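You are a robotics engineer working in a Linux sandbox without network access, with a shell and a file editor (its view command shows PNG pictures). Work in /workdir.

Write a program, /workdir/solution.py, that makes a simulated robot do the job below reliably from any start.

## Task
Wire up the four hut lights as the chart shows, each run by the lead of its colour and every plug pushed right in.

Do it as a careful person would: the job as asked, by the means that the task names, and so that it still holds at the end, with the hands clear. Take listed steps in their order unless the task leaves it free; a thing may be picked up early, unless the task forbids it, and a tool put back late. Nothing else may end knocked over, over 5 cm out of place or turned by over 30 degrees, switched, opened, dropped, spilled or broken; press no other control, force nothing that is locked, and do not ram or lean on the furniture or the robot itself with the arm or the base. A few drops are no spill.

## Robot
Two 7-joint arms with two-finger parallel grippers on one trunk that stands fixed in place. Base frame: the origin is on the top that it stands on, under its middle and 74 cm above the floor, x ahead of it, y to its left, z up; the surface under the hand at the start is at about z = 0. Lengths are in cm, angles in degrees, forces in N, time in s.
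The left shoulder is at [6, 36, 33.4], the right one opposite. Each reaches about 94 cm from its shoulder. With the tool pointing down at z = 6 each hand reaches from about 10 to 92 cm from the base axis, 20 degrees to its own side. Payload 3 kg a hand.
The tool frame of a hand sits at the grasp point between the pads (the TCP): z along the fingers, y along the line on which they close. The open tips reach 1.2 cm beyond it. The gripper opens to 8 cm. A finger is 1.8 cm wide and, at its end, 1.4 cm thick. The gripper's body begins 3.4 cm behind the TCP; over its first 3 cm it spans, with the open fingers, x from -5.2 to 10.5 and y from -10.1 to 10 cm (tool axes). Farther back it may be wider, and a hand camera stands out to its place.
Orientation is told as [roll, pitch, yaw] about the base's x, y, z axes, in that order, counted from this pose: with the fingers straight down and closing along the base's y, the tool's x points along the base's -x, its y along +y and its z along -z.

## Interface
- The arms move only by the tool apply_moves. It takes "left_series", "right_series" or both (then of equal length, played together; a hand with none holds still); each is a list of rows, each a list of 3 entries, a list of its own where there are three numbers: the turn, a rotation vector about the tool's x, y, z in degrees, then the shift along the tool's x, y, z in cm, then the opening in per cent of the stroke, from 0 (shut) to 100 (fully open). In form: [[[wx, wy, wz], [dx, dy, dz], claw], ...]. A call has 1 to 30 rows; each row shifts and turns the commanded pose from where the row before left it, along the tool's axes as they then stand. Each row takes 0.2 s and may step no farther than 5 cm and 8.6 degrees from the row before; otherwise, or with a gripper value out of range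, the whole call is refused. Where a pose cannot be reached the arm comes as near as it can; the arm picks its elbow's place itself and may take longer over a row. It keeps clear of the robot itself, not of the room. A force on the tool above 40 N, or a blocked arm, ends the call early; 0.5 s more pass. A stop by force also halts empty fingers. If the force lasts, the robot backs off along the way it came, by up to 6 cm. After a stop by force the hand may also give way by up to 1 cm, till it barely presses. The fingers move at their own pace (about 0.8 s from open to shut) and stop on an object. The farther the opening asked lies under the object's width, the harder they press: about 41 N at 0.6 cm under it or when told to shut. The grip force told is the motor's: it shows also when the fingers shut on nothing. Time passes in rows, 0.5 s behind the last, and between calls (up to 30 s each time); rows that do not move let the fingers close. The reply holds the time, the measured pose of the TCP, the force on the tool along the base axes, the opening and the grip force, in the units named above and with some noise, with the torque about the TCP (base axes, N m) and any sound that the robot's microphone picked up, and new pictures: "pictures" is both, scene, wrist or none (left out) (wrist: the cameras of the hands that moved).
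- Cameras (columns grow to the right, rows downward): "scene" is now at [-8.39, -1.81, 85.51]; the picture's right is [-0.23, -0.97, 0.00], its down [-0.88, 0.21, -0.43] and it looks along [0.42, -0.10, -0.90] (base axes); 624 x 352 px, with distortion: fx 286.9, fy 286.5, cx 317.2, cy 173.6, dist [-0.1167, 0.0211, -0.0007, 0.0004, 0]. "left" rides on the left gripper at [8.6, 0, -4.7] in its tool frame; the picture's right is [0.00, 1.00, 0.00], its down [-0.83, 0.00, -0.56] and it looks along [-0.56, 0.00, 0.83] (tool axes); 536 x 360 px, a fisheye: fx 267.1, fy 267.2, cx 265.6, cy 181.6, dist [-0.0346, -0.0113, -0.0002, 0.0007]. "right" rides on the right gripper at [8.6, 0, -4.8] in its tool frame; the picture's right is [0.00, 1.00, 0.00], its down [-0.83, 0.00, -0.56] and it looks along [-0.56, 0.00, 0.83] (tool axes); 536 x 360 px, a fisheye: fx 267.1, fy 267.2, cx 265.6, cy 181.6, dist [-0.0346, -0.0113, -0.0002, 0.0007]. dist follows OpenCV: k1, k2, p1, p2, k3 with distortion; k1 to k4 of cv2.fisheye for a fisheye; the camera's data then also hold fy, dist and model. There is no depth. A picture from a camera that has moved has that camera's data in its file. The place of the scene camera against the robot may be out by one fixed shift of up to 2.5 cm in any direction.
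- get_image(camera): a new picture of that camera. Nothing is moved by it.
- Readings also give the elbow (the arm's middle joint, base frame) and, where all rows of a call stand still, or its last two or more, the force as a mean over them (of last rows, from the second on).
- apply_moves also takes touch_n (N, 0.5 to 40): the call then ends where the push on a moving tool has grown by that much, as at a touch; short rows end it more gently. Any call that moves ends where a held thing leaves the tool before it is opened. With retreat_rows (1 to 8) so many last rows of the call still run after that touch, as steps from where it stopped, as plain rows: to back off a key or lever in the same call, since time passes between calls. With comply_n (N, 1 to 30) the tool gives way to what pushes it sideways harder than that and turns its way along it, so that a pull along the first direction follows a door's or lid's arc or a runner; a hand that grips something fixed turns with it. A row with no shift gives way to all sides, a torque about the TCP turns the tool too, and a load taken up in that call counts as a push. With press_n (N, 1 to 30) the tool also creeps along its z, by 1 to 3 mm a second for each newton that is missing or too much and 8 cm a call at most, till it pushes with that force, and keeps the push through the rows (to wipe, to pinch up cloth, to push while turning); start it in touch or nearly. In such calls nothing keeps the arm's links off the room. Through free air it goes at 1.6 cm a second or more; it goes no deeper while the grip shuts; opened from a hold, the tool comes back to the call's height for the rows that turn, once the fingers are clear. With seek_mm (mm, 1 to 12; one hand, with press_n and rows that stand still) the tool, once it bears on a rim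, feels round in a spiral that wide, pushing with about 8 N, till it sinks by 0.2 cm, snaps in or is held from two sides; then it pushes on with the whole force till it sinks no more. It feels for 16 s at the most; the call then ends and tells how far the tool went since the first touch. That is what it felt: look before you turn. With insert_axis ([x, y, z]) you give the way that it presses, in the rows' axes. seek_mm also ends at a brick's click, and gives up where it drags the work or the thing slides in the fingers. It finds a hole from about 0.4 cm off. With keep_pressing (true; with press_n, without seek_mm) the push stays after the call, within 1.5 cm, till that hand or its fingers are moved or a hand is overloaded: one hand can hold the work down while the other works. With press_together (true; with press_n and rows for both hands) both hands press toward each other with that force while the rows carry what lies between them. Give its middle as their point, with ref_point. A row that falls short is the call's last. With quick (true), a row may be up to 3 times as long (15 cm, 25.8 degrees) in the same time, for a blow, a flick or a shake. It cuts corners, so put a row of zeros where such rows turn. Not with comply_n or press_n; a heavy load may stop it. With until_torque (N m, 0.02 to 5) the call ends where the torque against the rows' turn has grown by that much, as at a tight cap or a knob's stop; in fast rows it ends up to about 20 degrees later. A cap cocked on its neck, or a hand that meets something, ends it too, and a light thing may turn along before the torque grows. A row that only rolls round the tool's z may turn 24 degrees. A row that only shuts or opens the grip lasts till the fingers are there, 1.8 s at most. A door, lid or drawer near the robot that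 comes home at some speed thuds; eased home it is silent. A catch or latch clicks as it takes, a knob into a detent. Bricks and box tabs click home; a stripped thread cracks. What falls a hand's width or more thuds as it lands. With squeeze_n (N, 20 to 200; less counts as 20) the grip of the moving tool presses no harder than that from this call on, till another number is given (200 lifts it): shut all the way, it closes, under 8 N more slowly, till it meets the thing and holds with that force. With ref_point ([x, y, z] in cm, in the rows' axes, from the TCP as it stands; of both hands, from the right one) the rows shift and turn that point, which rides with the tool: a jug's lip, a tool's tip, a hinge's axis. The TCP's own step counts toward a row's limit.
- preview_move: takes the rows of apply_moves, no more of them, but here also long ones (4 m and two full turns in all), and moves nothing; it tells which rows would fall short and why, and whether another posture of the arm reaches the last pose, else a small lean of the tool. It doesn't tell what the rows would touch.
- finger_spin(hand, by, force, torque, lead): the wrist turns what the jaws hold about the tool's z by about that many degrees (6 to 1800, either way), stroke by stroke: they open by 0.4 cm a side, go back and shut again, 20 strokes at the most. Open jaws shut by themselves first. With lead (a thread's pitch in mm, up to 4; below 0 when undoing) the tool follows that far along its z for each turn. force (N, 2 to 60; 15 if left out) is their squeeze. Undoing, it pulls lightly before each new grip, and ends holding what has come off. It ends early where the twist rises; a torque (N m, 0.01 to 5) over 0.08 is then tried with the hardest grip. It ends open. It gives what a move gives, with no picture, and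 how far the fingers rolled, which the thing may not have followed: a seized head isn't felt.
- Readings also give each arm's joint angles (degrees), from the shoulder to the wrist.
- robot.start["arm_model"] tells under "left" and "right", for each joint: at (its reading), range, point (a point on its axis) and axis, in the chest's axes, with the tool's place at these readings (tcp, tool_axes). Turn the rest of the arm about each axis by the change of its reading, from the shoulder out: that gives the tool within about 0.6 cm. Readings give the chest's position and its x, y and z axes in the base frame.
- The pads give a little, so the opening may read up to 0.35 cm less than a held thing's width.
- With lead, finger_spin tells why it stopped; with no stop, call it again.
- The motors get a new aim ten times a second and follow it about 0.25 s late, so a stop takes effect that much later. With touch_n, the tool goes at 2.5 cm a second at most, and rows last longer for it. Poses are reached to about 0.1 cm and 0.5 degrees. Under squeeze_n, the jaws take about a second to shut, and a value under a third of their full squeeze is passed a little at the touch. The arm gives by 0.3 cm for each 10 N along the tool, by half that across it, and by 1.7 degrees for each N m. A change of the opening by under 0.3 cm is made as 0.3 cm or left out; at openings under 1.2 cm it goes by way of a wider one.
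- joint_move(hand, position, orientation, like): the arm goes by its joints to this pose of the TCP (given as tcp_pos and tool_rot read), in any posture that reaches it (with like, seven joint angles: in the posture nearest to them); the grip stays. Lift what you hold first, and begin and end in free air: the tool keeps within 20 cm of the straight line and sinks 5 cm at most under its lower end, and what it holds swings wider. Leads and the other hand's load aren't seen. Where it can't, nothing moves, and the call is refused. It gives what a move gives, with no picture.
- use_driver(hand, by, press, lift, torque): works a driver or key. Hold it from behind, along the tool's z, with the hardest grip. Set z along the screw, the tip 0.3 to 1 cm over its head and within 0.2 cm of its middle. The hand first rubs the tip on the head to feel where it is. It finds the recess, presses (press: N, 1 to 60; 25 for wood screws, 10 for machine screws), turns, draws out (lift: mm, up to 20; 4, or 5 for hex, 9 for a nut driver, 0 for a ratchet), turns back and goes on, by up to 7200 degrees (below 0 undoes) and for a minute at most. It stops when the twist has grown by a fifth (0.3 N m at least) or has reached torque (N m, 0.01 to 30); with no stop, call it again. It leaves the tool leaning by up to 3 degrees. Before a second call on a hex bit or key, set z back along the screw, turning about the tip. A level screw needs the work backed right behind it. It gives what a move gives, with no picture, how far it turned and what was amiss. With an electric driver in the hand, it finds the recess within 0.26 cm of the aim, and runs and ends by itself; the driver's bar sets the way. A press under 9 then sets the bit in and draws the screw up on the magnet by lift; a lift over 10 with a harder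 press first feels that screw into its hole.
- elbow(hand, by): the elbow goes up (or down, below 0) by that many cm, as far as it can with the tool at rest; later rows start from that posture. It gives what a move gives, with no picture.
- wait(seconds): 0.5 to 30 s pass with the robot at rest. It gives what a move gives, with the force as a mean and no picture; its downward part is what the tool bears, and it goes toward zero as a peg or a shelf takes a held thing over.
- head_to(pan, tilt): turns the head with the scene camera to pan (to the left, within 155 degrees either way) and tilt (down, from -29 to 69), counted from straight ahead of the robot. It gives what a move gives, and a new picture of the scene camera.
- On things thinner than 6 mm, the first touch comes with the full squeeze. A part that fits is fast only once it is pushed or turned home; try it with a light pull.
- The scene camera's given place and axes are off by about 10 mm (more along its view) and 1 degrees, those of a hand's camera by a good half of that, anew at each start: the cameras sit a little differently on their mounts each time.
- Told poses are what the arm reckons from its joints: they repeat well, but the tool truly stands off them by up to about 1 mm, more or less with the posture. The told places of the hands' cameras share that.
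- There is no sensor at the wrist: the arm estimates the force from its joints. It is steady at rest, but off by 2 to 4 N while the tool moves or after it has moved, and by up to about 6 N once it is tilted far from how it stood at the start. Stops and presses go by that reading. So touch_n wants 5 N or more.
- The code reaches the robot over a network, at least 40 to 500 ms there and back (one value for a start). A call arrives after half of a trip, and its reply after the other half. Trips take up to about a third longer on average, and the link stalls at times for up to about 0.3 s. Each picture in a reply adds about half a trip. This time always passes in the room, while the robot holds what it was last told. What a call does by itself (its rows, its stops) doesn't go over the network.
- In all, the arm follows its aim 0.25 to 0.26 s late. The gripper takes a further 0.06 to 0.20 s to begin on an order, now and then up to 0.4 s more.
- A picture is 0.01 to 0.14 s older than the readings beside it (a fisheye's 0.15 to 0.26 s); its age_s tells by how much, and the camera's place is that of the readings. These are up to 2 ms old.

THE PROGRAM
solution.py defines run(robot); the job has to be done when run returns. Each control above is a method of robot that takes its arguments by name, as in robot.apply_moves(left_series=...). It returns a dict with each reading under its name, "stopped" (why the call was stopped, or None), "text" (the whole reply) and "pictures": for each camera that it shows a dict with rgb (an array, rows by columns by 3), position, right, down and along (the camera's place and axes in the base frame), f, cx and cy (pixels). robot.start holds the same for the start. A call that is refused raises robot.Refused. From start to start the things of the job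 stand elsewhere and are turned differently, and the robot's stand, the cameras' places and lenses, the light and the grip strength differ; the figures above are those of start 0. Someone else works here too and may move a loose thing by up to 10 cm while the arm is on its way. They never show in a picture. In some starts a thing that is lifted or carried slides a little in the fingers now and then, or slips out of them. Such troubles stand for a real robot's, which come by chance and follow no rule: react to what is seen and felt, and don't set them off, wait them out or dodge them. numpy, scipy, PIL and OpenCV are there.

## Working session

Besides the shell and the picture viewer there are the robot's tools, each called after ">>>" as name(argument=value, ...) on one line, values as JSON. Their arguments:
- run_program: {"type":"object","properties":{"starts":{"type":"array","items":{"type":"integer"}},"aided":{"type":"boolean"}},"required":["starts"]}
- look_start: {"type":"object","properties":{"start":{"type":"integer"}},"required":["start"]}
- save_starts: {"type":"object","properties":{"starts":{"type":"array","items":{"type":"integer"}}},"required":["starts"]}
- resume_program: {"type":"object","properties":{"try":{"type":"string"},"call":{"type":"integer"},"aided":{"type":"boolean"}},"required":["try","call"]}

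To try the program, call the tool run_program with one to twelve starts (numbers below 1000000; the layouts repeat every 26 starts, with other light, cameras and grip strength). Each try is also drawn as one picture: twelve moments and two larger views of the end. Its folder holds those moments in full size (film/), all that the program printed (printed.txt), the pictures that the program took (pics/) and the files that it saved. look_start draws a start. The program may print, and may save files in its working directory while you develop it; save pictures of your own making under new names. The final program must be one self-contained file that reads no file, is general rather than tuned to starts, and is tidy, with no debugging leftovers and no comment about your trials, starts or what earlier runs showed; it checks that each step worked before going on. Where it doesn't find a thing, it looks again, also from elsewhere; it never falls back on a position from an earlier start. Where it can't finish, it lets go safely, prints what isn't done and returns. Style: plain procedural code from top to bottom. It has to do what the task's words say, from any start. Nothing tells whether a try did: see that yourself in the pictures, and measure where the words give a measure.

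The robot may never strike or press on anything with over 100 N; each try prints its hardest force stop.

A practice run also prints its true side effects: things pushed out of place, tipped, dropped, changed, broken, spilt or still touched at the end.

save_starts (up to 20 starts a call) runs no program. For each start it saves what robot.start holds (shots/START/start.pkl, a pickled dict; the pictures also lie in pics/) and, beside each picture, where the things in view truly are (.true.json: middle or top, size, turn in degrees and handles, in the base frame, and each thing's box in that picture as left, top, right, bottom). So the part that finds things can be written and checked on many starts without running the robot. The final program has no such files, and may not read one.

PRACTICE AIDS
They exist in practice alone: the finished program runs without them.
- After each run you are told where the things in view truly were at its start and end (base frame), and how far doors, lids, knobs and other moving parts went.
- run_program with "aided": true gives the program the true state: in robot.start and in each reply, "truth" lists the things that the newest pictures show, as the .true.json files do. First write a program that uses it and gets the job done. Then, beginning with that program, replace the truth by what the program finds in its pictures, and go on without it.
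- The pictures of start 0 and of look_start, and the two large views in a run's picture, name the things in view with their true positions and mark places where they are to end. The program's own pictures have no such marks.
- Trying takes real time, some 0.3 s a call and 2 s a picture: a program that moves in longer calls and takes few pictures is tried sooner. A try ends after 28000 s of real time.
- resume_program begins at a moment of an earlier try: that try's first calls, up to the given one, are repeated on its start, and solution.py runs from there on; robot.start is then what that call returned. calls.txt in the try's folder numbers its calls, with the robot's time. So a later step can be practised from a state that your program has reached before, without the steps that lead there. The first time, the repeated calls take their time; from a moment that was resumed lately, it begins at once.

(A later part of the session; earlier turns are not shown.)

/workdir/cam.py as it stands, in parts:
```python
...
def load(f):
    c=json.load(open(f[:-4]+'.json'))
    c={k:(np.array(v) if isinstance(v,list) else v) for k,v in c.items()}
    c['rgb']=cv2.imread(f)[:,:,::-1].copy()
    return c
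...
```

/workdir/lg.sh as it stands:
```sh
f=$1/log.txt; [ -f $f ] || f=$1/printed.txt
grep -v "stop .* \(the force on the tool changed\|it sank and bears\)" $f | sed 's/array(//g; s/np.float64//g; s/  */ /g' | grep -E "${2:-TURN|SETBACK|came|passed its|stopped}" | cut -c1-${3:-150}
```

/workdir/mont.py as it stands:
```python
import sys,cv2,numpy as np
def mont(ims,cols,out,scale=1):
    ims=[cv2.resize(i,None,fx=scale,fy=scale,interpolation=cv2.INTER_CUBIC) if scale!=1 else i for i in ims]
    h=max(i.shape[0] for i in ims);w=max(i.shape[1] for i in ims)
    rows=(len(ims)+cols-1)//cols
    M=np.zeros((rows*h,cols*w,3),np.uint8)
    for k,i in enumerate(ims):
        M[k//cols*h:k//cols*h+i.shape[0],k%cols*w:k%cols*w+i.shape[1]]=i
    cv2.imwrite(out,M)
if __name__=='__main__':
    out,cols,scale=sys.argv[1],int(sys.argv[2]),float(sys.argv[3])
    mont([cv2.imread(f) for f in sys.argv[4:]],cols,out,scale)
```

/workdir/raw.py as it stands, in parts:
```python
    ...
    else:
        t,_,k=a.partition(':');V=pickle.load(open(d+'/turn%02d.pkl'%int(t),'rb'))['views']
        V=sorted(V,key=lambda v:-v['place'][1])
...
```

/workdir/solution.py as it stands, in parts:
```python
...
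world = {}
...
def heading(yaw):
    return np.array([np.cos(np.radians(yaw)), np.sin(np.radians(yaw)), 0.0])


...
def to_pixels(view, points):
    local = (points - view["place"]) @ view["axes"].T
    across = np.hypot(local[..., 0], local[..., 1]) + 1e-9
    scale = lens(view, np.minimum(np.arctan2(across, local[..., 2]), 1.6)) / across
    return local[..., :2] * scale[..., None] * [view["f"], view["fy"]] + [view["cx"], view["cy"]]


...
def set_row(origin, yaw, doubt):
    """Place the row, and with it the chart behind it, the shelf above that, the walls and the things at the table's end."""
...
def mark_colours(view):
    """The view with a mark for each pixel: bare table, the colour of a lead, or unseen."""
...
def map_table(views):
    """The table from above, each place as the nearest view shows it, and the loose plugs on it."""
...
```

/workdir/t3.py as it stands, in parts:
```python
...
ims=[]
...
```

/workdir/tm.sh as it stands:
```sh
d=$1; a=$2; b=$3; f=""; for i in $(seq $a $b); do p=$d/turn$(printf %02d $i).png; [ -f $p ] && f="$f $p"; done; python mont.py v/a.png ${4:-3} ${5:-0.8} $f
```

```bash
cd /workdir && for s in 222 232 216; do echo == $s; sh lg.sh runs/027_start$s "TURN|SETBACK|press|came|follow|straighten|spare|passed its" 130; done; for s in 229 230 227; do echo == $s; sh lg.sh runs/027_start$s "SETBACK|press|came|follow|straighten|spare|passed its" 130; done
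```

```text
== 222
112 TURN 0 yellow [33.3 -0. ] 97 left tow plug [33.3 -0. ] to [47.4 90.7] turn 160 tilt -12 tips 0.33 cost 2.42 cpu 1.7
167 TURN 1 black [22.6 4.1] 123 left tow plug [22.6 4.1] to [33.4 84.7] turn 0 tilt 8 tips 0.33 cost 2.81 cpu 3.1
229 TURN 2 red [32.3 39.2] 89 left tow plug [32.3 39.2] to [40.4 96.7] turn 20 tilt 30 tips 0.33 cost 3.04 cpu 4.8
289 TURN 3 blue [32.4 50. ] 99 left tow plug [32.4 50. ] to [22.4 78.7] turn -180 tilt 8 tips 0.33 cost 3.29 cpu 3.1
346 TURN 4 green [21.9 10.5] 83 right tow plug [21.9 10.5] to [29.4 35.7] turn 0 tilt 8 tips 0.33 cost 0.25 cpu 0.8
399 TURN 5 green [ 20. -16.9] -100 left tow plug [ 20. -16.9] to [ 27.5 -24.3] turn 0 tilt 8 tips 0.33 cost 1.97 cpu 0.7
453 TURN 6 green [ 27.5 -24.1] -97 left green hut turn 0 tilt 30 tips 0.12 cost 1.78 cpu 0.9
500 TURN 7 green [27.7 8.4] 83 left 4 turn -20 tilt 12 tips 0.12 cost 1.39 cpu 1.4
549 TURN 8 blue [34.5 28.2] -89 right tow plug [34.5 28.2] to [27.5 23.7] turn 0 tilt 8 tips 0.33 cost 3.20 cpu 0.7
604 TURN 9 blue [27. 23.6] -91 right tow plug [27. 23.6] to [25.5 17.7] turn 0 tilt 8 tips 0.33 cost 3.33 cpu 1.9
654 TURN 10 blue [25.2 17.8] -89 right tow plug [25.2 17.8] to [ 27.5 -21.3] turn -20 tilt 30 tips 0.33 cost -1.68 cpu 1.7
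711 TURN 11 blue [ 27.4 -21.4] -90 right blue hut turn 40 tilt 30 tips 0.12 cost 3.05 cpu 1.8
769 TURN 12 blue [24.8 -2.2] 82 right 2 turn 0 tilt 12 tips 0.12 cost 0.96 cpu 1.4
823 TURN 13 black [37.5 32.7] -86 left IN turn 0 tilt 12 tips 0.12 cost 1.66 cpu 1.9
888 TURN 14 black [28.6 37.7] 102 right cells turn 0 tilt 12 tips 0.33 cost 2.08 cpu 1.4
943 straighten 16 False [-0.46 -0.15 -0.38] [-15.8 -2.1 -8.7]
946 straighten 16 True [ 0.08 -0.13 -0.04] [ -8.6 -5.9 -12.5]
967 TURN 15 yellow [39.5 37.7] -100 left 1 turn 0 tilt 12 tips 0.12 cost 1.50 cpu 1.6
1038 press again 4 left 30 1.22 [-0.55 -0.02 -0.04] [ 0.9 0.6 -0.9]
1040 pressed [-0.51 -0.11 -0.09] [-22.7 6.9 0.7] False
1065 TURN 17 yellow [31.1 33.6] 70 left yellow hut turn 40 tilt 30 tips 0.33 cost 2.55 cpu 1.2
1114 straighten 16 False [-0.51 0.03 0.13] [-14.3 3.7 4. ]
1117 straighten 16 False [-0.51 0.02 0.1 ] [-17.9 3.4 7.1]
1120 straighten 20 False [-0.41 -0.01 -0.03] [-19.3 4. 7. ]
1123 straighten 20 False [-0.23 -0.07 -0.17] [-18.6 0.1 0.1]
1126 straighten 25 False [-0.22 -0.07 -0.17] [-26.8 -2. -4.9]
1129 SETBACK it did not go in
1164 TURN 18 yellow [31.7 33.6] 92 right tow plug [31.7 33.6] to [27.5 23.7] turn 0 tilt 8 tips 0.33 cost 3.67 cpu 0.5
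1223 TURN 19 yellow [27.2 23.6] 70 right yellow hut turn 0 tilt 30 tips 0.12 cost 1.22 cpu 0.7
1273 TURN 20 red [34.3 27.9] -47 left 3 turn 0 tilt 12 tips 0.12 cost 1.83 cpu 1.8
1335 TURN 21 red [24.8 23.5] 86 left red hut turn 20 tilt 30 tips 0.12 cost 1.32 cpu 1.3
1404 press again 4 left 30 1.22 [-0.56 -0.02 0.09] [0. 0.5 0. ]
1406 pressed [-0.5 -0.15 0.05] [-23.2 9.3 3.3] False
== 232
107 TURN 0 yellow [34.8 7.2] 81 left tow plug [34.8 7.2] to [40.3 95.4] turn -40 tilt 8 tips 0.33 cost 3.01 cpu 1.8
157 TURN 1 red [33.2 29.8] 88 left tow plug [33.2 29.8] to [ 33.3 101.4] turn 0 tilt -12 tips 0.33 cost 3.53 cpu 3.6
218 TURN 2 blue [36.2 42.4] 90 left tow plug [36.2 42.4] to [22.4 83.4] turn 90 tilt 8 tips 0.33 cost 4.15 cpu 1.1
244 SETBACK it did not come up
267 TURN 3 blue [37.4 44.3] 51 left tow cord [35.6 39.1] to [22.4 77.6] turn -147 tilt 8 tips -0.05 cost 4.65 cpu 1.1
288 stop left stopped in row 6 (left hand): the force on the tool passed its limit at 40 N (the readings are from after the stop);
322 TURN 4 black [36.6 17.7] 90 left tow cord [35.6 4.4] to [47.4 76.2] turn 171 tilt -12 tips -0.05 cost 3.59 cpu 1.5
372 TURN 5 green [25.3 18.3] 81 right tow plug [25.3 18.3] to [27.5 25.4] turn 0 tilt 8 tips 0.33 cost 1.94 cpu 0.9
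430 TURN 6 green [ 24.9 -27.6] -87 left green hut turn 0 tilt 30 tips 0.12 cost 1.55 cpu 1.1
496 TURN 7 green [26.6 13. ] 89 right 4 turn 0 tilt 12 tips 0.12 cost 1.38 cpu 1.7
554 TURN 8 blue [30.7 31.8] -90 left blue hut turn -20 tilt 30 tips 0.12 cost 3.29 cpu 1.8
623 TURN 9 blue [21.3 1.3] 59 right 2 turn -20 tilt 12 tips 0.12 cost 1.39 cpu 1.1
677 TURN 10 black [40.7 36.8] -99 left IN turn 0 tilt 12 tips 0.12 cost 1.57 cpu 1.7
745 TURN 11 black [37. 41.2] 52 right cells turn 0 tilt 12 tips 0.33 cost 1.66 cpu 1.1
820 TURN 12 yellow [35.5 36.7] -101 left 1 turn 0 tilt 12 tips 0.12 cost 1.77 cpu 1.8
879 straighten 16 True [ 0.02 -0.01 0.14] [-16.4 7.3 8.6]
901 TURN 13 yellow [27.8 36.1] 78 left yellow hut turn 40 tilt 30 tips 0.12 cost 1.95 cpu 1.0
910 follow off left [ 30.8 2.1 -15.6 168.7 -37.1 36.8 -192. ] 0
961 TURN 14 red [27.8 48.6] -99 left 3 turn 0 tilt 30 tips 0.12 cost 1.83 cpu 1.6
1023 TURN 15 red [24.1 28.4] 92 right red hut turn 0 tilt 30 tips 0.12 cost 1.79 cpu 1.2
== 216
96 TURN 0 yellow [33.6 5.7] 88 left tow plug [33.6 5.7] to [ 40.5 100.6] turn 0 tilt 8 tips 0.33 cost 2.31 cpu 1.6
146 TURN 1 black [40. 51.8] 71 left tow plug [40. 51.8] to [47.5 94.6] turn 0 tilt 8 tips 0.33 cost 1.93 cpu 3.0
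192 TURN 2 red [24.5 24.7] 89 left tow plug [24.5 24.7] to [ 33.5 106.6] turn 0 tilt 8 tips 0.33 cost 3.52 cpu 4.8
247 TURN 3 blue [28.9 24.5] 91 left tow plug [28.9 24.5] to [22.5 88.6] turn 40 tilt -12 tips 0.33 cost 4.04 cpu 2.0
297 TURN 4 green [16.3 23. ] 92 right tow plug [16.3 23. ] to [27.5 45.6] turn 0 tilt 30 tips 0.33 cost 0.12 cpu 1.1
348 TURN 5 green [20.8 -7.5] -102 right green hut turn 0 tilt 30 tips 0.12 cost 2.15 cpu 1.6
401 TURN 6 green [26.5 17.3] 89 right 4 turn 0 tilt 12 tips 0.12 cost 0.93 cpu 1.6
434 follow off right [ 80.4 0.8 -36.5 139.9 21.9 62.5 29.5] 0
456 TURN 7 blue [30.8 35.3] -81 left blue hut turn -20 tilt 30 tips 0.12 cost 2.84 cpu 1.5
513 TURN 8 blue [22.6 7.3] 92 right 2 turn 0 tilt 12 tips 0.12 cost 0.97 cpu 1.4
563 TURN 9 black [36.6 42.4] -103 left IN turn 0 tilt 12 tips 0.12 cost 1.73 cpu 1.7
587 stop left stopped in row 6 (left hand): the force on the tool passed its limit at 40 N (the readings are from after the stop);
628 TURN 10 black [37.5 47.3] -103 left cells turn 0 tilt 12 tips 0.33 cost 1.67 cpu 1.1
700 straighten 16 False [ 0.28 0.1 -0.02] [-15.3 1.3 -2.5]
703 straighten 16 False [ 0.59 -0.1 0.18] [-15.3 2.8 1.9]
706 straighten 20 False [ 0.67 -0.12 0.01] [-21.5 0.5 4.7]
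708 straighten 20 False [ 0.67 -0.1 -0.04] [-20.9 -3.5 3.2]
711 straighten 25 False [ 0.68 -0.09 -0.04] [-24.1 -6.5 1.9]
713 SETBACK it did not go in
739 TURN 11 black [39.7 46.2] 0 left tow cord [39.8 37.8] to [23.5 6.6] turn -104 tilt 8 tips -0.05 cost 2.60 cpu 2.0
754 SETBACK it no longer lies there
770 TURN 12 black [38.9 47.3] 0 left tow cord [34.3 13.8] to [29.5 3.6] turn 47 tilt 30 tips -0.05 cost 2.96 cpu 1.7
816 TURN 13 black [34. 32.1] 159 right tow plug [34. 32.1] to [23.5 18.6] turn 20 tilt -12 tips 0.33 cost 4.47 cpu 1.2
864 TURN 14 black [22.9 19.1] 60 right cells turn 0 tilt 12 tips 0.12 cost 0.86 cpu 0.5
894 straighten 16 False [-0.73 0.01 0.17] [-15. -9. 12.9]
898 straighten 16 False [-0.77 -0.03 -0.06] [-16.9 -8.9 11.4]
900 straighten 20 False [-0.71 0.01 -0.04] [-19.3 -9.3 11.7]
903 straighten 20 False [-0.6 -0.07 -0.3 ] [-18.2 -8.4 6.1]
906 straighten 25 False [-0.52 -0.09 -0.28] [-26. -8.7 -0.1]
918 straighten 16 False [-0.56 -0.14 -0.19] [-15.9 -5.3 -1. ]
921 straighten 16 False [-0.56 -0.13 -0.18] [-17.8 -8.1 -5.8]
924 straighten 20 False [-0.51 -0.09 -0.12] [-20.2 -9.8 -6.5]
927 straighten 20 False [-0.35 -0.06 0.29] [-20.3 -13.5 -2.8]
930 straighten 25 False [-0.22 -0.01 0.38] [-25.4 -18.9 9.4]
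950 SETBACK it did not go in
975 TURN 15 black [21.4 22. ] -7 left cells turn 40 tilt 12 tips 0.12 cost 3.97 cpu 0.9
994 SETBACK the left arm found no way
1014 TURN 16 black [21.3 22.2] -6 right tow plug [21.3 22.2] to [21.5 15.6] turn -180 tilt 8 tips 0.33 cost 4.21 cpu 1.3
1064 TURN 17 black [21.7 17.2] 121 left cells turn 0 tilt 30 tips 0.12 cost 2.16 cpu 1.0
1126 straighten 16 False [ 0.75 0.05 -0. ] [-17.1 5.8 7.3]
1129 straighten 16 False [ 0.75 -0.02 -0.06] [-16.6 6.2 6.9]
1131 straighten 20 False [ 0.76 -0.01 -0.05] [-20.3 6.8 7.4]
1134 straighten 20 False [ 0.77 -0.11 -0.07] [-19.8 7.3 2.5]
1137 straighten 25 False [ 0.77 -0.13 -0.1 ] [-26.7 1.4 3.4]
1160 SETBACK it did not go in
1191 TURN 18 black [22.5 18.1] 103 left cells turn 0 tilt 30 tips 0.12 cost 3.28 cpu 0.9
1235 straighten 16 False [ 0.73 0.03 -0.06] [-16. 9.9 5.6]
1237 straighten 16 False [ 0.73 -0.09 -0.09] [-15.5 6.8 3.5]
1240 straighten 20 False [ 0.73 -0.08 -0.09] [-19.4 6.5 4.3]
1243 straighten 20 False [ 0.74 -0.08 -0.08] [-20.7 3.5 1.5]
1246 straighten 25 False [ 0.74 -0.08 -0.08] [-24.8 0. 2.7]
1288 SETBACK it did not go in
1320 TURN 19 black [22.8 18.5] 83 right cells turn 0 tilt 30 tips 0.12 cost 4.33 cpu 1.1
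1386 straighten 16 False [0.68 0.36 0.02] [-15.6 6.5 -1.2]
1389 straighten 16 False [ 0.67 -0.1 0.03] [-15.1 7.8 -0.3]
1392 straighten 20 False [ 0.67 -0.09 0.03] [-21.4 1.8 1.8]
1394 straighten 20 False [ 0.68 -0.08 0.02] [-19.6 0. 2.5]
1397 straighten 25 False [ 0.7 -0.07 -0.04] [-24.9 -4. 4.6]
1420 SETBACK it did not go in
1447 TURN 20 black [22.9 19.9] 61 right cells turn 0 tilt 12 tips 0.12 cost 4.32 cpu 0.8
1483 straighten 16 False [-0.23 -0.07 0.06] [-15. -9.5 15.5]
1486 straighten 16 False [-0.22 -0.05 -0.09] [-15.4 -9.6 15.7]
1489 straighten 20 False [-0.11 -0.06 -0.09] [-18. -12.7 13.3]
1492 straighten 20 False [-0.07 -0.08 -0.14] [-19.8 -13.6 10.1]
1494 straighten 25 False [ 0.17 -0.08 -0.38] [-23.8 -13.3 2.3]
1508 straighten 16 False [ 0.24 -0.12 -0.39] [-16.1 -4.5 -6.9]
1510 straighten 16 False [ 0.28 -0.13 -0.1 ] [-15.8 -6.9 -9.6]
1513 straighten 20 False [ 0.44 -0.11 0.17] [-19.2 -13. -5.4]
1516 straighten 20 False [ 0.46 -0.09 0.19] [-19.7 -17.7 1.2]
1519 straighten 25 False [ 0.5 -0.04 0.18] [-24.1 -21.4 9.9]
1530 straighten 16 False [ 0.49 -0.07 0.23] [-15.3 -11.9 13.3]
1532 straighten 16 False [ 0.46 -0.03 0.05] [-16.7 -13.3 17.7]
1535 straighten 20 False [ 0.59 -0.09 -0.48] [-17.9 -13.8 8. ]
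1538 straighten 20 False [ 0.67 -0.12 -0.46] [-21.5 -14.3 -2.3]
1541 straighten 25 False [ 0.68 -0.11 -0.41] [-25.3 -13.8 -11.2]
1543 SETBACK it did not go in
1569 TURN 21 black [21.7 19. ] 59 right tow plug [21.7 19. ] to [27.5 21.6] turn 0 tilt 8 tips 0.33 cost 4.48 cpu 0.4
1614 TURN 22 black [27.7 21.3] 90 right cells turn -20 tilt 30 tips 0.12 cost 1.79 cpu 0.9
1624 SETBACK it does not lie as it did
1643 TURN 23 black [27.6 21.3] 79 right cells turn 0 tilt 12 tips 0.12 cost 2.81 cpu 1.0
1679 straighten 16 False [-0.67 -0.01 0.16] [-14.5 -8. 13.7]
1682 straighten 16 False [-0.69 0. -0.03] [-16.7 -7.9 11.3]
1685 straighten 20 False [-0.55 -0.05 -0.05] [-18.4 -8.4 8.5]
1688 straighten 20 False [-0.54 -0.04 -0.1 ] [-20.9 -10.8 7. ]
1690 straighten 25 False [-0.48 -0.06 -0.19] [-25.3 -9.2 1.5]
1702 straighten 16 False [-0.47 -0.11 -0.22] [-15.7 -4.9 -0.7]
1705 straighten 16 False [-0.47 -0.11 -0.16] [-17.2 -8. -5.5]
1708 straighten 20 False [-0.37 -0.08 0.05] [-19.5 -9.4 -5.7]
1711 straighten 20 False [-0.3 -0.05 0.12] [-19.2 -12.6 -1.6]
1714 straighten 25 False [-0.24 -0.03 0.14] [-23.6 -17.8 4.7]
1730 stop right stopped in row 3 (right hand): the force on the tool passed its limit at 40 N (the readings are from after the sto
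1732 SETBACK it did not go in
1759 TURN 24 black [27.7 21.2] 84 right cells turn -20 tilt 30 tips 0.12 cost 4.14 cpu 1.0
1776 SETBACK the fingers did not get it
1804 TURN 25 black [28.7 22.4] 71 right tow plug [28.7 22.4] to [27.5 15.6] turn 0 tilt 8 tips 0.33 cost 4.81 cpu 0.4
1844 TURN 26 black [27.7 15.7] 60 left cells turn 0 tilt 30 tips 0.12 cost 1.85 cpu 0.9
1885 straighten 16 True [ 0.06 -0.09 -0.05] [-15.2 3.4 5.5]
1908 TURN 27 yellow [37.6 42.5] -70 left 1 turn 0 tilt 12 tips 0.12 cost 1.39 cpu 1.7
1963 TURN 28 yellow [28.9 41.4] 79 right yellow hut turn 0 tilt 30 tips 0.12 cost 1.78 cpu 1.5
2016 TURN 29 red [30.6 53.2] -97 left 3 turn 0 tilt 12 tips 0.12 cost 1.71 cpu 2.4
2079 TURN 30 red [23.8 33.2] 82 right red hut turn 40 tilt 30 tips 0.12 cost 2.24 cpu 1.5
== 229
428 spare route
1047 follow off left [ 34.7 -2.2 10.7 149.9 -50.6 43. -71.5] 1
== 230
153 spare route
332 follow off left [ 33.9 -1. 7.9 147.7 1.9 55.7 -54.8] 1
== 227
311 follow off left [-11.3 -0.7 10.9 171.7 76.8 10.2 46.7] 4
794 press again green hut left 30 1.22 [-0.54 -0.03 -0.01] [1.6 0.5 1.4]
797 pressed [-0.48 -0.08 -0.07] [-23.9 10.7 5.3] False
```

```bash
cd /workdir && sh lg.sh runs/027_start216 "." 170 | awk '$1>=560 && $1<=1900' | grep -v "refused\|straighten\|no carry\|no route"; sh tm.sh runs/027_start216 9 20 3 0.75
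```

```text
563 TURN 9 black [36.6 42.4] -103 left IN turn 0 tilt 12 tips 0.12 cost 1.73 cpu 1.7
582 hover fit 2 0.5 [ 0.02 -0.01 -0.16] 0 0.95
587 stop left stopped in row 6 (left hand): the force on the tool passed its limit at 40 N (the readings are from after the stop); the commanded pose is now the mea
588 shut 1.26 short 0.07 [36.68 42.87 1.42] [-1.2 0.7 0.2]
610 seek IN [ 0.14 -0.1 0.04] 1.24 [-1.8 1.8 1.3] ['h: [0.78, -0.09, 0.04]', 'heard: snap']
628 TURN 10 black [37.5 47.3] -103 left cells turn 0 tilt 12 tips 0.33 cost 1.67 cpu 1.1
634 hover fit 2 0.5 [-0.05 -0.02 0.15] 0 0.92
640 shut 1.21 short 0.06 [37.59 47.72 1.74] [-0.1 -0.9 1.2]
668 seek cells [-1. 0.4 0.34] 1.22 [-8.5 1. -2.5] ['ch: [0.28, 0.47, 0.34]']
688 seek cells [-0.93 0.3 -0.46] 1.24 [-7. -2.4 0.7] ['h: [0.16, 0.29, -0.48]']
697 seek cells [ 0.24 0.16 -0.67] 1.28 [-2.1 1. 0.9] ['h: [1.23, 0.13, -0.75]']
713 SETBACK it did not go in
739 TURN 11 black [39.7 46.2] 0 left tow cord [39.8 37.8] to [23.5 6.6] turn -104 tilt 8 tips -0.05 cost 2.60 cpu 2.0
754 SETBACK it no longer lies there
770 TURN 12 black [38.9 47.3] 0 left tow cord [34.3 13.8] to [29.5 3.6] turn 47 tilt 30 tips -0.05 cost 2.96 cpu 1.7
788 shut 0.16 short 0.11 [33.79 13.18 1.53] [0.7 1.6 1.4]
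816 TURN 13 black [34. 32.1] 159 right tow plug [34. 32.1] to [23.5 18.6] turn 20 tilt -12 tips 0.33 cost 4.47 cpu 1.2
830 hover fit 2 0.5 [-0.14 -0.31 0.62] 0 0.52
830 hover fit 2 0 [-0.09 -0.07 0. ] 2 0.3
830 hover fit 1 0 [-0.34 -0.52 0. ] -23 0.9
836 shut 1.22 short 0.07 [33.51 31.61 1.7 ] [-1. 0.3 -0.1]
864 TURN 14 black [22.9 19.1] 60 right cells turn 0 tilt 12 tips 0.12 cost 0.86 cpu 0.5
870 hover fit 2 0.5 [0.04 0.02 0.01] 0 0.78
875 shut 1.28 short 0.06 [22.7 18.75 1.53] [-1.5 -0.8 0.8]
892 seek cells [-0.67 -0.12 0.74] 1.28 [-5. -0.9 1.9] ['h: [0.25, -0.12, 0.73]']
916 seek cells [-0.61 -0.16 -0.2 ] 1.24 [-3.3 -1.9 1.1] [': [0.27, -0.19, -0.22]']
948 seek cells [-0.08 -0.55 1.51] 1.28 [-9.1 1.5 2.3] ['ch: [0.4, -0.55, 1.42]']
950 SETBACK it did not go in
975 TURN 15 black [21.4 22. ] -7 left cells turn 40 tilt 12 tips 0.12 cost 3.97 cpu 0.9
994 SETBACK the left arm found no way
1014 TURN 16 black [21.3 22.2] -6 right tow plug [21.3 22.2] to [21.5 15.6] turn -180 tilt 8 tips 0.33 cost 4.21 cpu 1.3
1027 hover fit 2 0.5 [-0.06 -0.05 -0.06] 0 0.83
1034 shut 1.22 short 0.18 [21.42 22.24 1.52] [-0.7 -0.2 1.4]
1064 TURN 17 black [21.7 17.2] 121 left cells turn 0 tilt 30 tips 0.12 cost 2.16 cpu 1.0
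1083 hover fit 2 0.5 [ 0.25 -0.04 1.06] -6 1.0
1083 hover fit 2 0 [-0.07 0.12 0. ] -6 0.35
1083 hover fit 1 0 [-1.23 2.33 0. ] 1 1.0
1088 shut 1.28 short 0.05 [22.09 16.53 1.64] [0. 1.2 2.1]
1115 seek cells [-0.56 -0.51 -0.29] 1.28 [-6.8 2.5 5.5] ['h: [0.38, -0.5, -0.21]']
1123 seek cells [0.75 0.18 0.16] 1.28 [-1. 2. 0.6] ['ch: [1.29, 0.13, 0.27]']
1158 seek cells [0.71 0.6 0.06] 1.28 [-4.2 1.6 -0.7] ['ch: [0.02, 0.62, 0.12]']
1160 SETBACK it did not go in
1191 TURN 18 black [22.5 18.1] 103 left cells turn 0 tilt 30 tips 0.12 cost 3.28 cpu 0.9
1201 hover fit 2 0.5 [ 0.04 -0.03 0.32] -6 0.75
1206 shut 1.24 short 0.08 [22.68 17.41 1.8 ] [-0.2 1.7 1.5]
1232 seek cells [0.72 0.39 0.16] 1.28 [-0.8 1. 1. ] ['uch: [1.45, 0.4, 0.21]']
1266 seek cells [ 0.68 -0.12 0.54] 1.28 [-5.5 4.1 3.9] ['ch: [0.05, -0.1, 0.58]']
1287 seek cells [ 0.68 -0.01 0.63] 1.28 [-7.5 3.7 2.4] ['ch: [0.0, -0.08, 0.67]']
1288 SETBACK it did not go in
1320 TURN 19 black [22.8 18.5] 83 right cells turn 0 tilt 30 tips 0.12 cost 4.33 cpu 1.1
1334 hover fit 2 0.5 [ 0.02 -0. 0.41] 0 0.73
1340 shut 1.28 short 0.09 [22.83 17.73 1.81] [-2.6 0.4 2.5]
1368 seek cells [-0.38 0.51 -0.24] 1.28 [-8.2 -2.2 -2.2] ['ch: [0.23, 0.54, -0.2]']
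1383 seek cells [ 0.69 0.59 -0.03] 1.28 [-2.2 -0.4 -0.2] ['h: [1.05, 0.46, -0.03]']
1418 seek cells [0.68 0.15 0.74] 1.28 [-6. 2.6 -1.8] ['ch: [0.01, 0.15, 0.75]']
1420 SETBACK it did not go in
1447 TURN 20 black [22.9 19.9] 61 right cells turn 0 tilt 12 tips 0.12 cost 4.32 cpu 0.8
1453 hover fit 2 0.5 [0.09 0.11 0.03] 0 0.68
1459 shut 1.24 short 0.02 [22.72 19.65 1.47] [-1.5 -0.3 1.1]
1480 seek cells [-0.2 -0.1 1.25] 1.28 [-3.5 -0.3 2.6] ['h: [0.63, -0.14, 1.26]']
1505 seek cells [ 0.23 -0.12 -0.41] 1.26 [-1.1 0.2 -0.4] [': [0.33, -0.16, -0.39]']
1527 seek cells [ 0.39 -0.14 0.3 ] 1.28 [-2.4 -1.6 1. ] ['h: [0.03, -0.12, 0.24]']
1543 SETBACK it did not go in
1569 TURN 21 black [21.7 19. ] 59 right tow plug [21.7 19. ] to [27.5 21.6] turn 0 tilt 8 tips 0.33 cost 4.48 cpu 0.4
1576 hover fit 2 0.5 [0.04 0.11 0.02] 0 0.67
1581 shut 1.24 short 0.08 [21.63 19.01 1.65] [-0.3 0.1 1.4]
1614 TURN 22 black [27.7 21.3] 90 right cells turn -20 tilt 30 tips 0.12 cost 1.79 cpu 0.9
1624 hover fit 2 0.5 [-0.03 0.02 0.51] -12 0.35
1624 hover fit 2 0 [-0. 0. 0.] 0 0.4
1624 hover fit 1 0 [1.33 2.85 0. ] -20 0.62
1624 SETBACK it does not lie as it did
1643 TURN 23 black [27.6 21.3] 79 right cells turn 0 tilt 12 tips 0.12 cost 2.81 cpu 1.0
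1653 hover fit 2 0.5 [ 0.01 0.03 -0.01] 0 0.65
1653 hover fit 2 0 [0. 0.01 0. ] 0 0.67
1659 shut 1.28 short 0.10 [27.49 20.9 1.56] [-1.6 0.5 0.8]
1676 seek cells [-0.63 -0.09 0.67] 1.28 [-2.3 -0.8 0.1] ['h: [0.22, -0.12, 0.64]']
1700 seek cells [-0.52 -0.12 -0.22] 1.28 [-3. -1.4 0.5] [': [0.03, -0.02, -0.03]']
1730 stop right stopped in row 3 (right hand): the force on the tool passed its limit at 40 N (the readings are from after the stop); the commanded pose is now the me
1730 seek cells [ 0.68 -0.11 1.1 ] 1.3 [ 0.1 -0.6 0.1] ['h: [1.05, -0.05, 1.07]']
1732 SETBACK it did not go in
1759 TURN 24 black [27.7 21.2] 84 right cells turn -20 tilt 30 tips 0.12 cost 4.14 cpu 1.0
1770 hover fit 2 0.5 [-0.02 0. 0.22] -6 0.4
1770 hover fit 2 0 [-0.01 0.06 0. ] -6 0.4
1770 hover fit 1 0 [-0.38 -0.05 0. ] -21 0.72
1776 shut 0.0 short 0.19 [27.13 20.43 1.78] [-1.1 -1. 3.8]
1776 SETBACK the fingers did not get it
1804 TURN 25 black [28.7 22.4] 71 right tow plug [28.7 22.4] to [27.5 15.6] turn 0 tilt 8 tips 0.33 cost 4.81 cpu 0.4
1814 hover fit 2 0.5 [-0.01 0.12 -0.05] 0 0.9
1819 shut 1.22 short 0.06 [28.7 22.41 1.64] [ 0.9 -0.4 0.9]
1844 TURN 26 black [27.7 15.7] 60 left cells turn 0 tilt 30 tips 0.12 cost 1.85 cpu 0.9
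1860 hover fit 2 0.5 [ 0.06 0.23 -0.16] 0 0.9
1865 shut 1.24 short 0.08 [27.31 15.32 1.68] [0.7 1.8 1.9]
1882 seek cells [-0.53 -0.02 0.38] 1.21 [0.1 2.5 0.1] ['uch: [0.44, 0.0, 0.37]']
```

View /workdir/v/a.png

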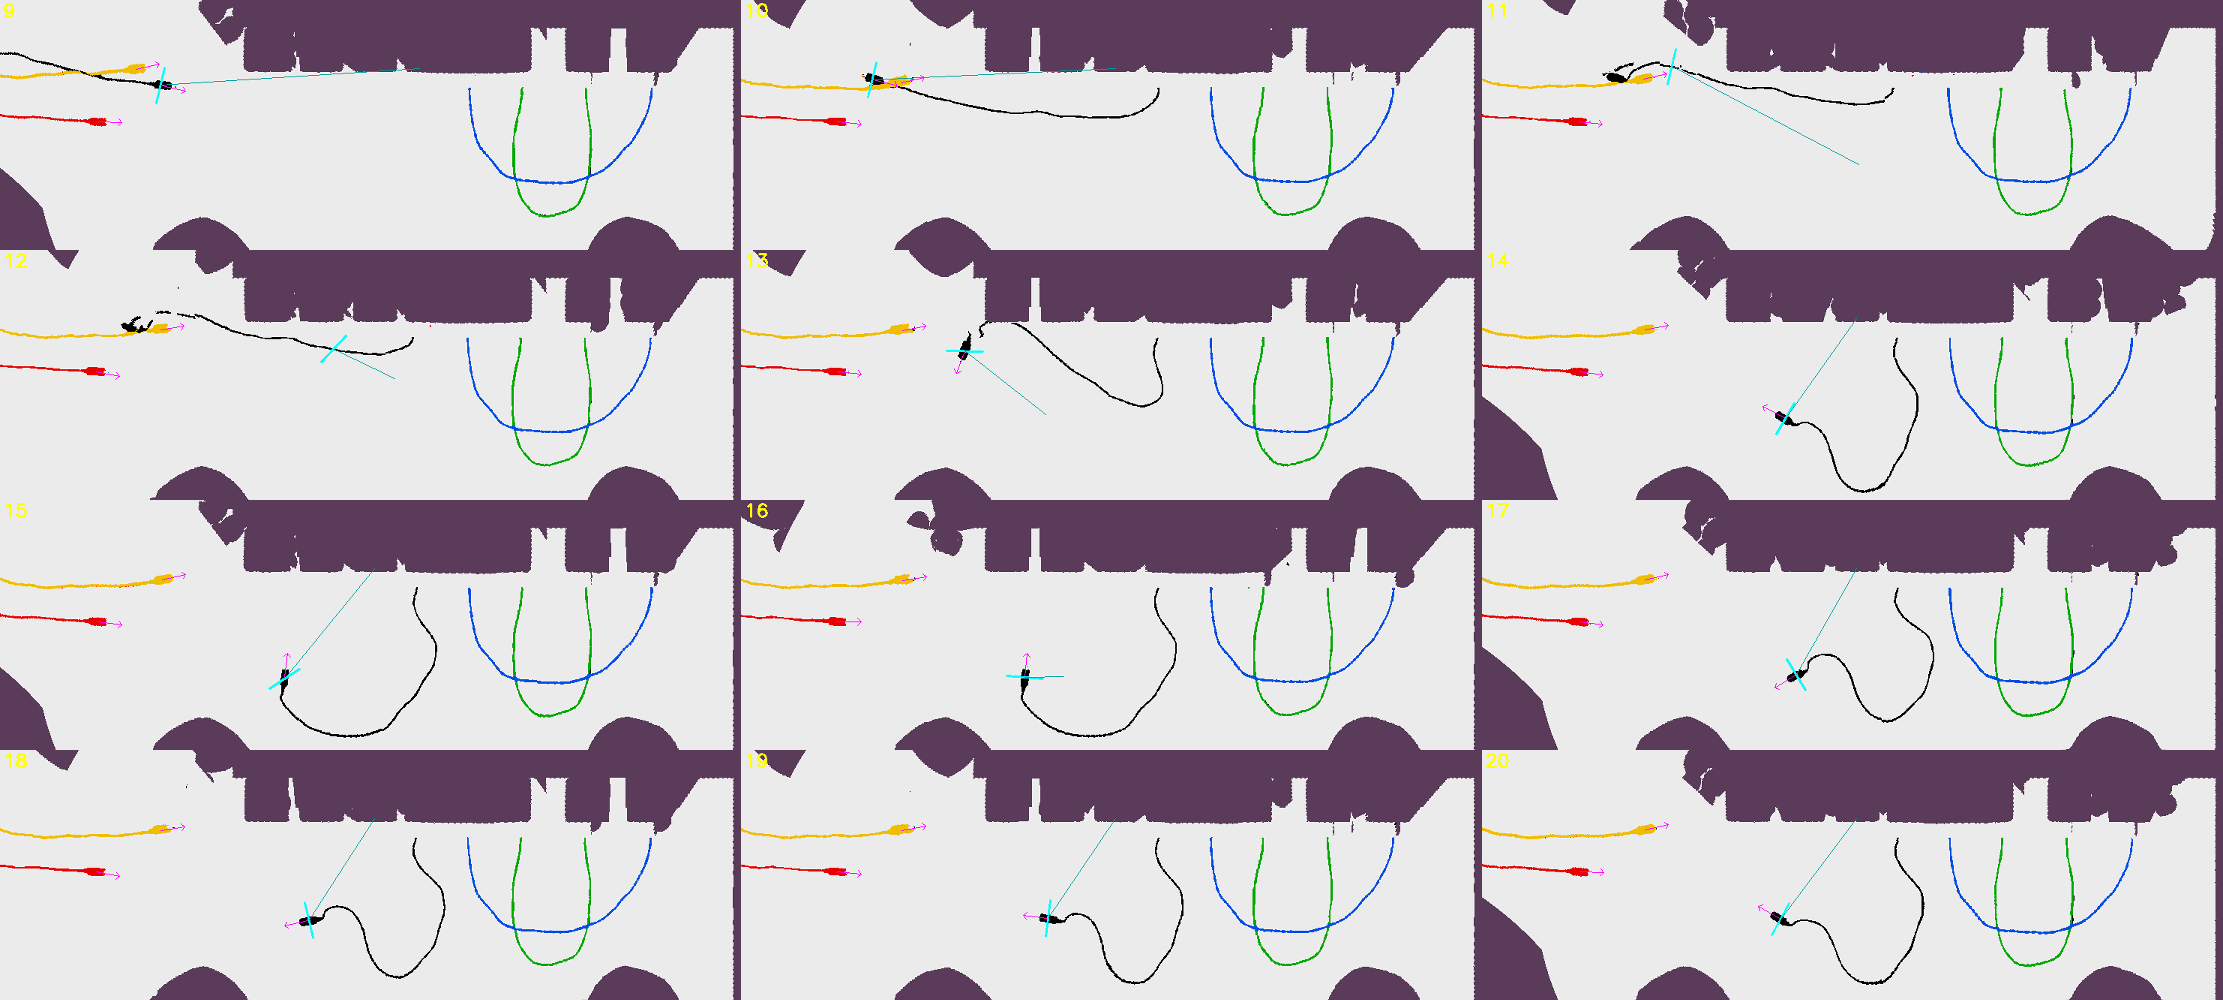

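```bash
cd /workdir && cat hv.py; ls runs/027_start216/*.pkl | grep hover | tr '\n' ' ' | sed 's/runs\/027_start216\///g'; python hv.py runs/027_start216 11 14 15 17 18 19 20 21 22 23 24 25
```

```text
import sys,glob
exec(open('/workdir/solution.py').read())
from mont import mont
d=sys.argv[1];ims=[]
D=pickle.load(open(d+'/turn00.pkl','rb'));world.update(D['world']);world['reading']=D['reading'];set_row(*world['row'],0)
PAL=np.zeros((256,3),np.uint8);PAL[:]=(90,60,90);PAL[0]=(235,235,235);PAL[1]=(0,0,230);PAL[2]=(0,190,240);PAL[3]=(0,170,0);PAL[4]=(230,80,0);PAL[5]=(0,0,0)
fs=sorted(glob.glob(d+'/d*hover.pkl'))
for a in sys.argv[2:]:
    v,p=pickle.load(open(fs[int(a)],'rb'));v=mark_colours(v)
    c=to_pixels(v,p['middle']).astype(int);x0=int(np.clip(c[0]-110,0,536-220));y0=int(np.clip(c[1]-80,0,200))
    o=np.int32(barrel_outline(v,p['middle'],heading(p['yaw'])))
    i=v['rgb'][...,::-1].copy();m=PAL[v['marks']].copy()
    for k in (i,m): cv2.polylines(k,[o],True,(255,0,255),1)
    im=np.hstack([k[y0:y0+160,x0:x0+220][::-1,::-1] for k in (i,m)]).copy();cv2.putText(im,a+' '+p['colour'],(4,14),0,.5,(255,0,255),1);ims.append(im)
mont(ims,3,'v/a.png',1.2)
d001_hover.pkl d002_hover.pkl d003_hover.pkl d004_hover.pkl d005_hover.pkl d006_hover.pkl d007_hover.pkl d008_hover.pkl d009_hover.pkl d010_hover.pkl d011_hover.pkl d012_hover.pkl d013_hover.pkl d014_hover.pkl d015_hover.pkl d016_hover.pkl d017_hover.pkl d018_hover.pkl d019_hover.pkl d020_hover.pkl d021_hover.pkl d022_hover.pkl d023_hover.pkl d024_hover.pkl d025_hover.pkl d026_hover.pkl d027_hover.pkl d028_hover.pkl d029_hover.pkl d030_hover.pkl 
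```

View /workdir/v/a.png

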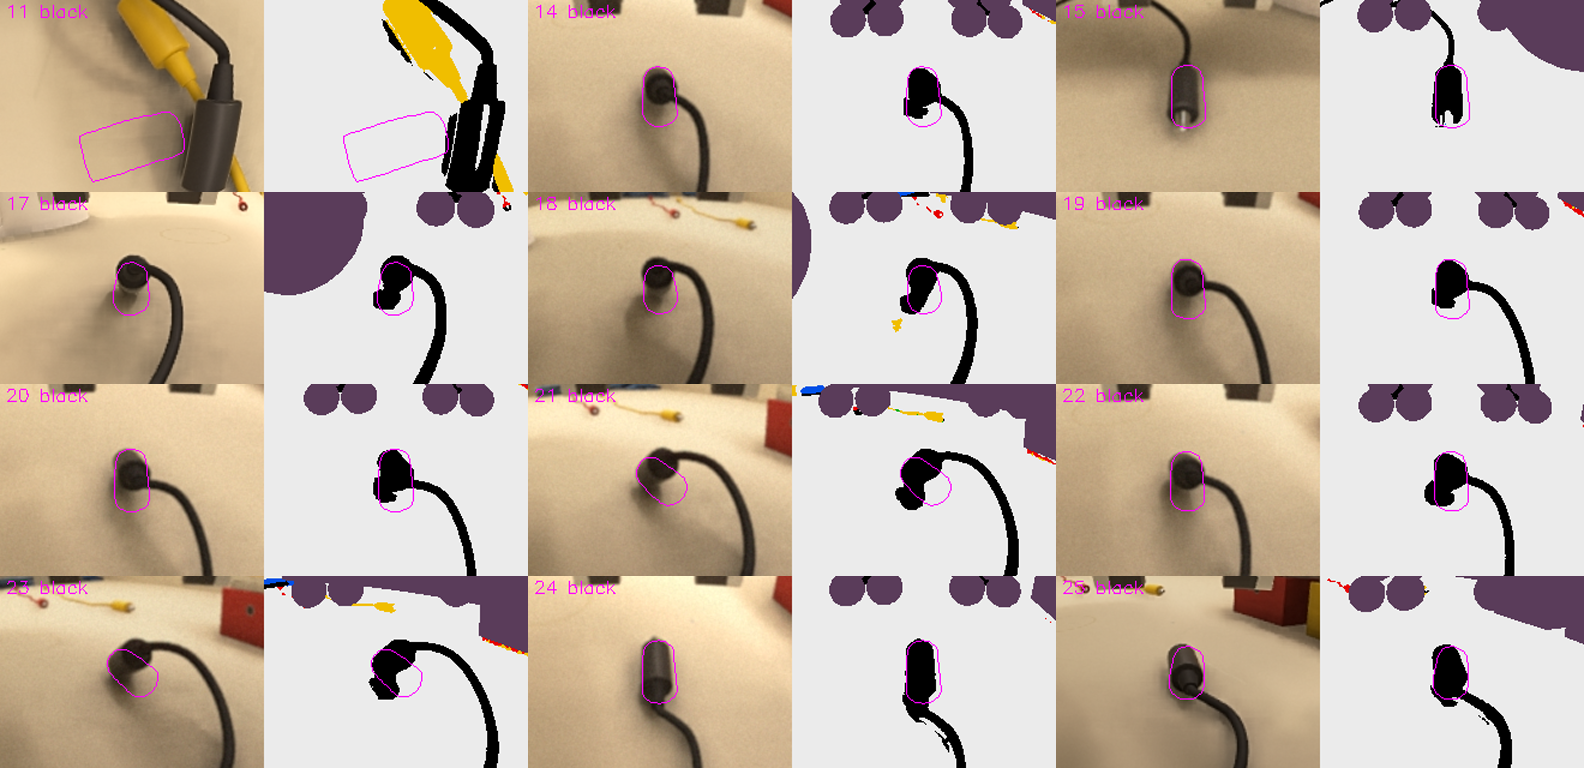

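```bash
cd /workdir && cat raw.py | head -30; cat > pl.py <<'EOF'
import sys,glob
exec(open('/workdir/solution.py').read())
from mont import mont
PAL=np.zeros((256,3),np.uint8);PAL[:]=(90,60,90);PAL[0]=(235,235,235);PAL[1]=(0,0,230);PAL[2]=(0,190,240);PAL[3]=(0,170,0);PAL[4]=(230,80,0);PAL[5]=(0,0,0)
d=sys.argv[1];ims=[]
for a in sys.argv[2:]:
    t,col=a.split(':')
    D=pickle.load(open(d+'/turn%02d.pkl'%int(t),'rb'));world.update(D['world']);world['reading']=D['reading'];set_row(*world['row'],0)
    table=map_table([mark_colours(v) for v in D['views']])
    for p in table['plugs']:
        if p['colour']!=col: continue
        v=p['view'];c=to_pixels(v,p['middle']).astype(int);x0=int(np.clip(c[0]-55,0,536-110));y0=int(np.clip(c[1]-40,0,280))
        print(a,{k:x for k,x in p.items() if k!='view'})
        i=v['rgb'][...,::-1].copy();m=PAL[v['marks']].copy()
        cv2.arrowedLine(m,tuple(c),tuple(to_pixels(v,p['middle']+3*heading(p['yaw'])).astype(int)),(255,0,255),1)
        im=np.hstack([k[y0:y0+80,x0:x0+110][::-1,::-1] for k in (i,m)]).copy();im=cv2.resize(im,None,fx=3,fy=3,interpolation=cv2.INTER_CUBIC);cv2.putText(im,a,(4,14),0,.5,(255,0,255),1);ims.append(im)
mont(ims,2,'v/b.png',1.0)
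EOF
python pl.py runs/027_start216 10:black 13:black 14:black 17:black 19:black 23:black;  python pl.py runs/024_start181 11:black 14:black 15:black 16:black >/dev/null; cp v/b.png v/c.png;  python pl.py runs/027_start216 10:black 13:black 14:black 17:black 19:black 23:black >/dev/null; python hv.py runs/027_start216 10 9 8;  cp v/a.png v/d.png; python hv.py runs/024_start181 11 12 14 15 16 18; python mont.py v/e.png 1 1.0 v/d.png v/a.png
```

```text
import sys,pickle,cv2,numpy as np,glob
from mont import mont
d=sys.argv[1];ims=[]
for a in sys.argv[2:]:
    if a[0]=='h':
        v,p=pickle.load(open(sorted(glob.glob(d+'/d*hover.pkl'))[int(a[1:])],'rb'));V=[v]
    else:
        t,_,k=a.partition(':');V=pickle.load(open(d+'/turn%02d.pkl'%int(t),'rb'))['views']
        V=sorted(V,key=lambda v:-v['place'][1])
        if k: V=[V[int(k)]]
    for v in V:
        i=v['rgb'][::-1,::-1,::-1].copy();cv2.putText(i,a,(4,18),0,.6,(255,0,255),2);ims.append(i)
mont(ims,3,'v/b.png',1.1)
10:black {'colour': 'black', 'middle': array([37.51, 47.31,  0.7 ]), 'yaw': np.float64(-103.37465193227763), 'fit': np.float64(0.9166666666666666), 'tail': np.float64(0.04040404040404041), 'covered': np.float64(0.0)}
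13:black {'colour': 'black', 'middle': array([34.  , 32.09,  0.7 ]), 'yaw': np.float64(159.43039600170022), 'fit': np.float64(0.9333333333333333), 'tail': 0.25, 'covered': np.float64(0.0)}
14:black {'colour': 'black', 'middle': array([22.89, 19.13,  0.7 ]), 'yaw': np.float64(60.414223784474416), 'fit': np.float64(0.9166666666666666), 'tail': np.float64(0.21212121212121213), 'covered': np.float64(0.0)}
17:black {'colour': 'black', 'middle': array([21.7 , 17.18,  0.7 ]), 'yaw': np.float64(121.35518700975126), 'fit': np.float64(0.8584126984126985), 'tail': np.float64(0.20202020202020202), 'covered': np.float64(0.0)}
19:black {'colour': 'black', 'middle': array([22.85, 18.46,  0.7 ]), 'yaw': np.float64(83.07847986723999), 'fit': np.float64(0.9333333333333333), 'tail': 0.25, 'covered': np.float64(0.0)}
23:black {'colour': 'black', 'middle': array([27.62, 21.27,  0.7 ]), 'yaw': np.float64(78.92594154732313), 'fit': np.float64(0.8011111111111111), 'tail': np.float64(0.12121212121212122), 'covered': np.float64(0.0)}
```

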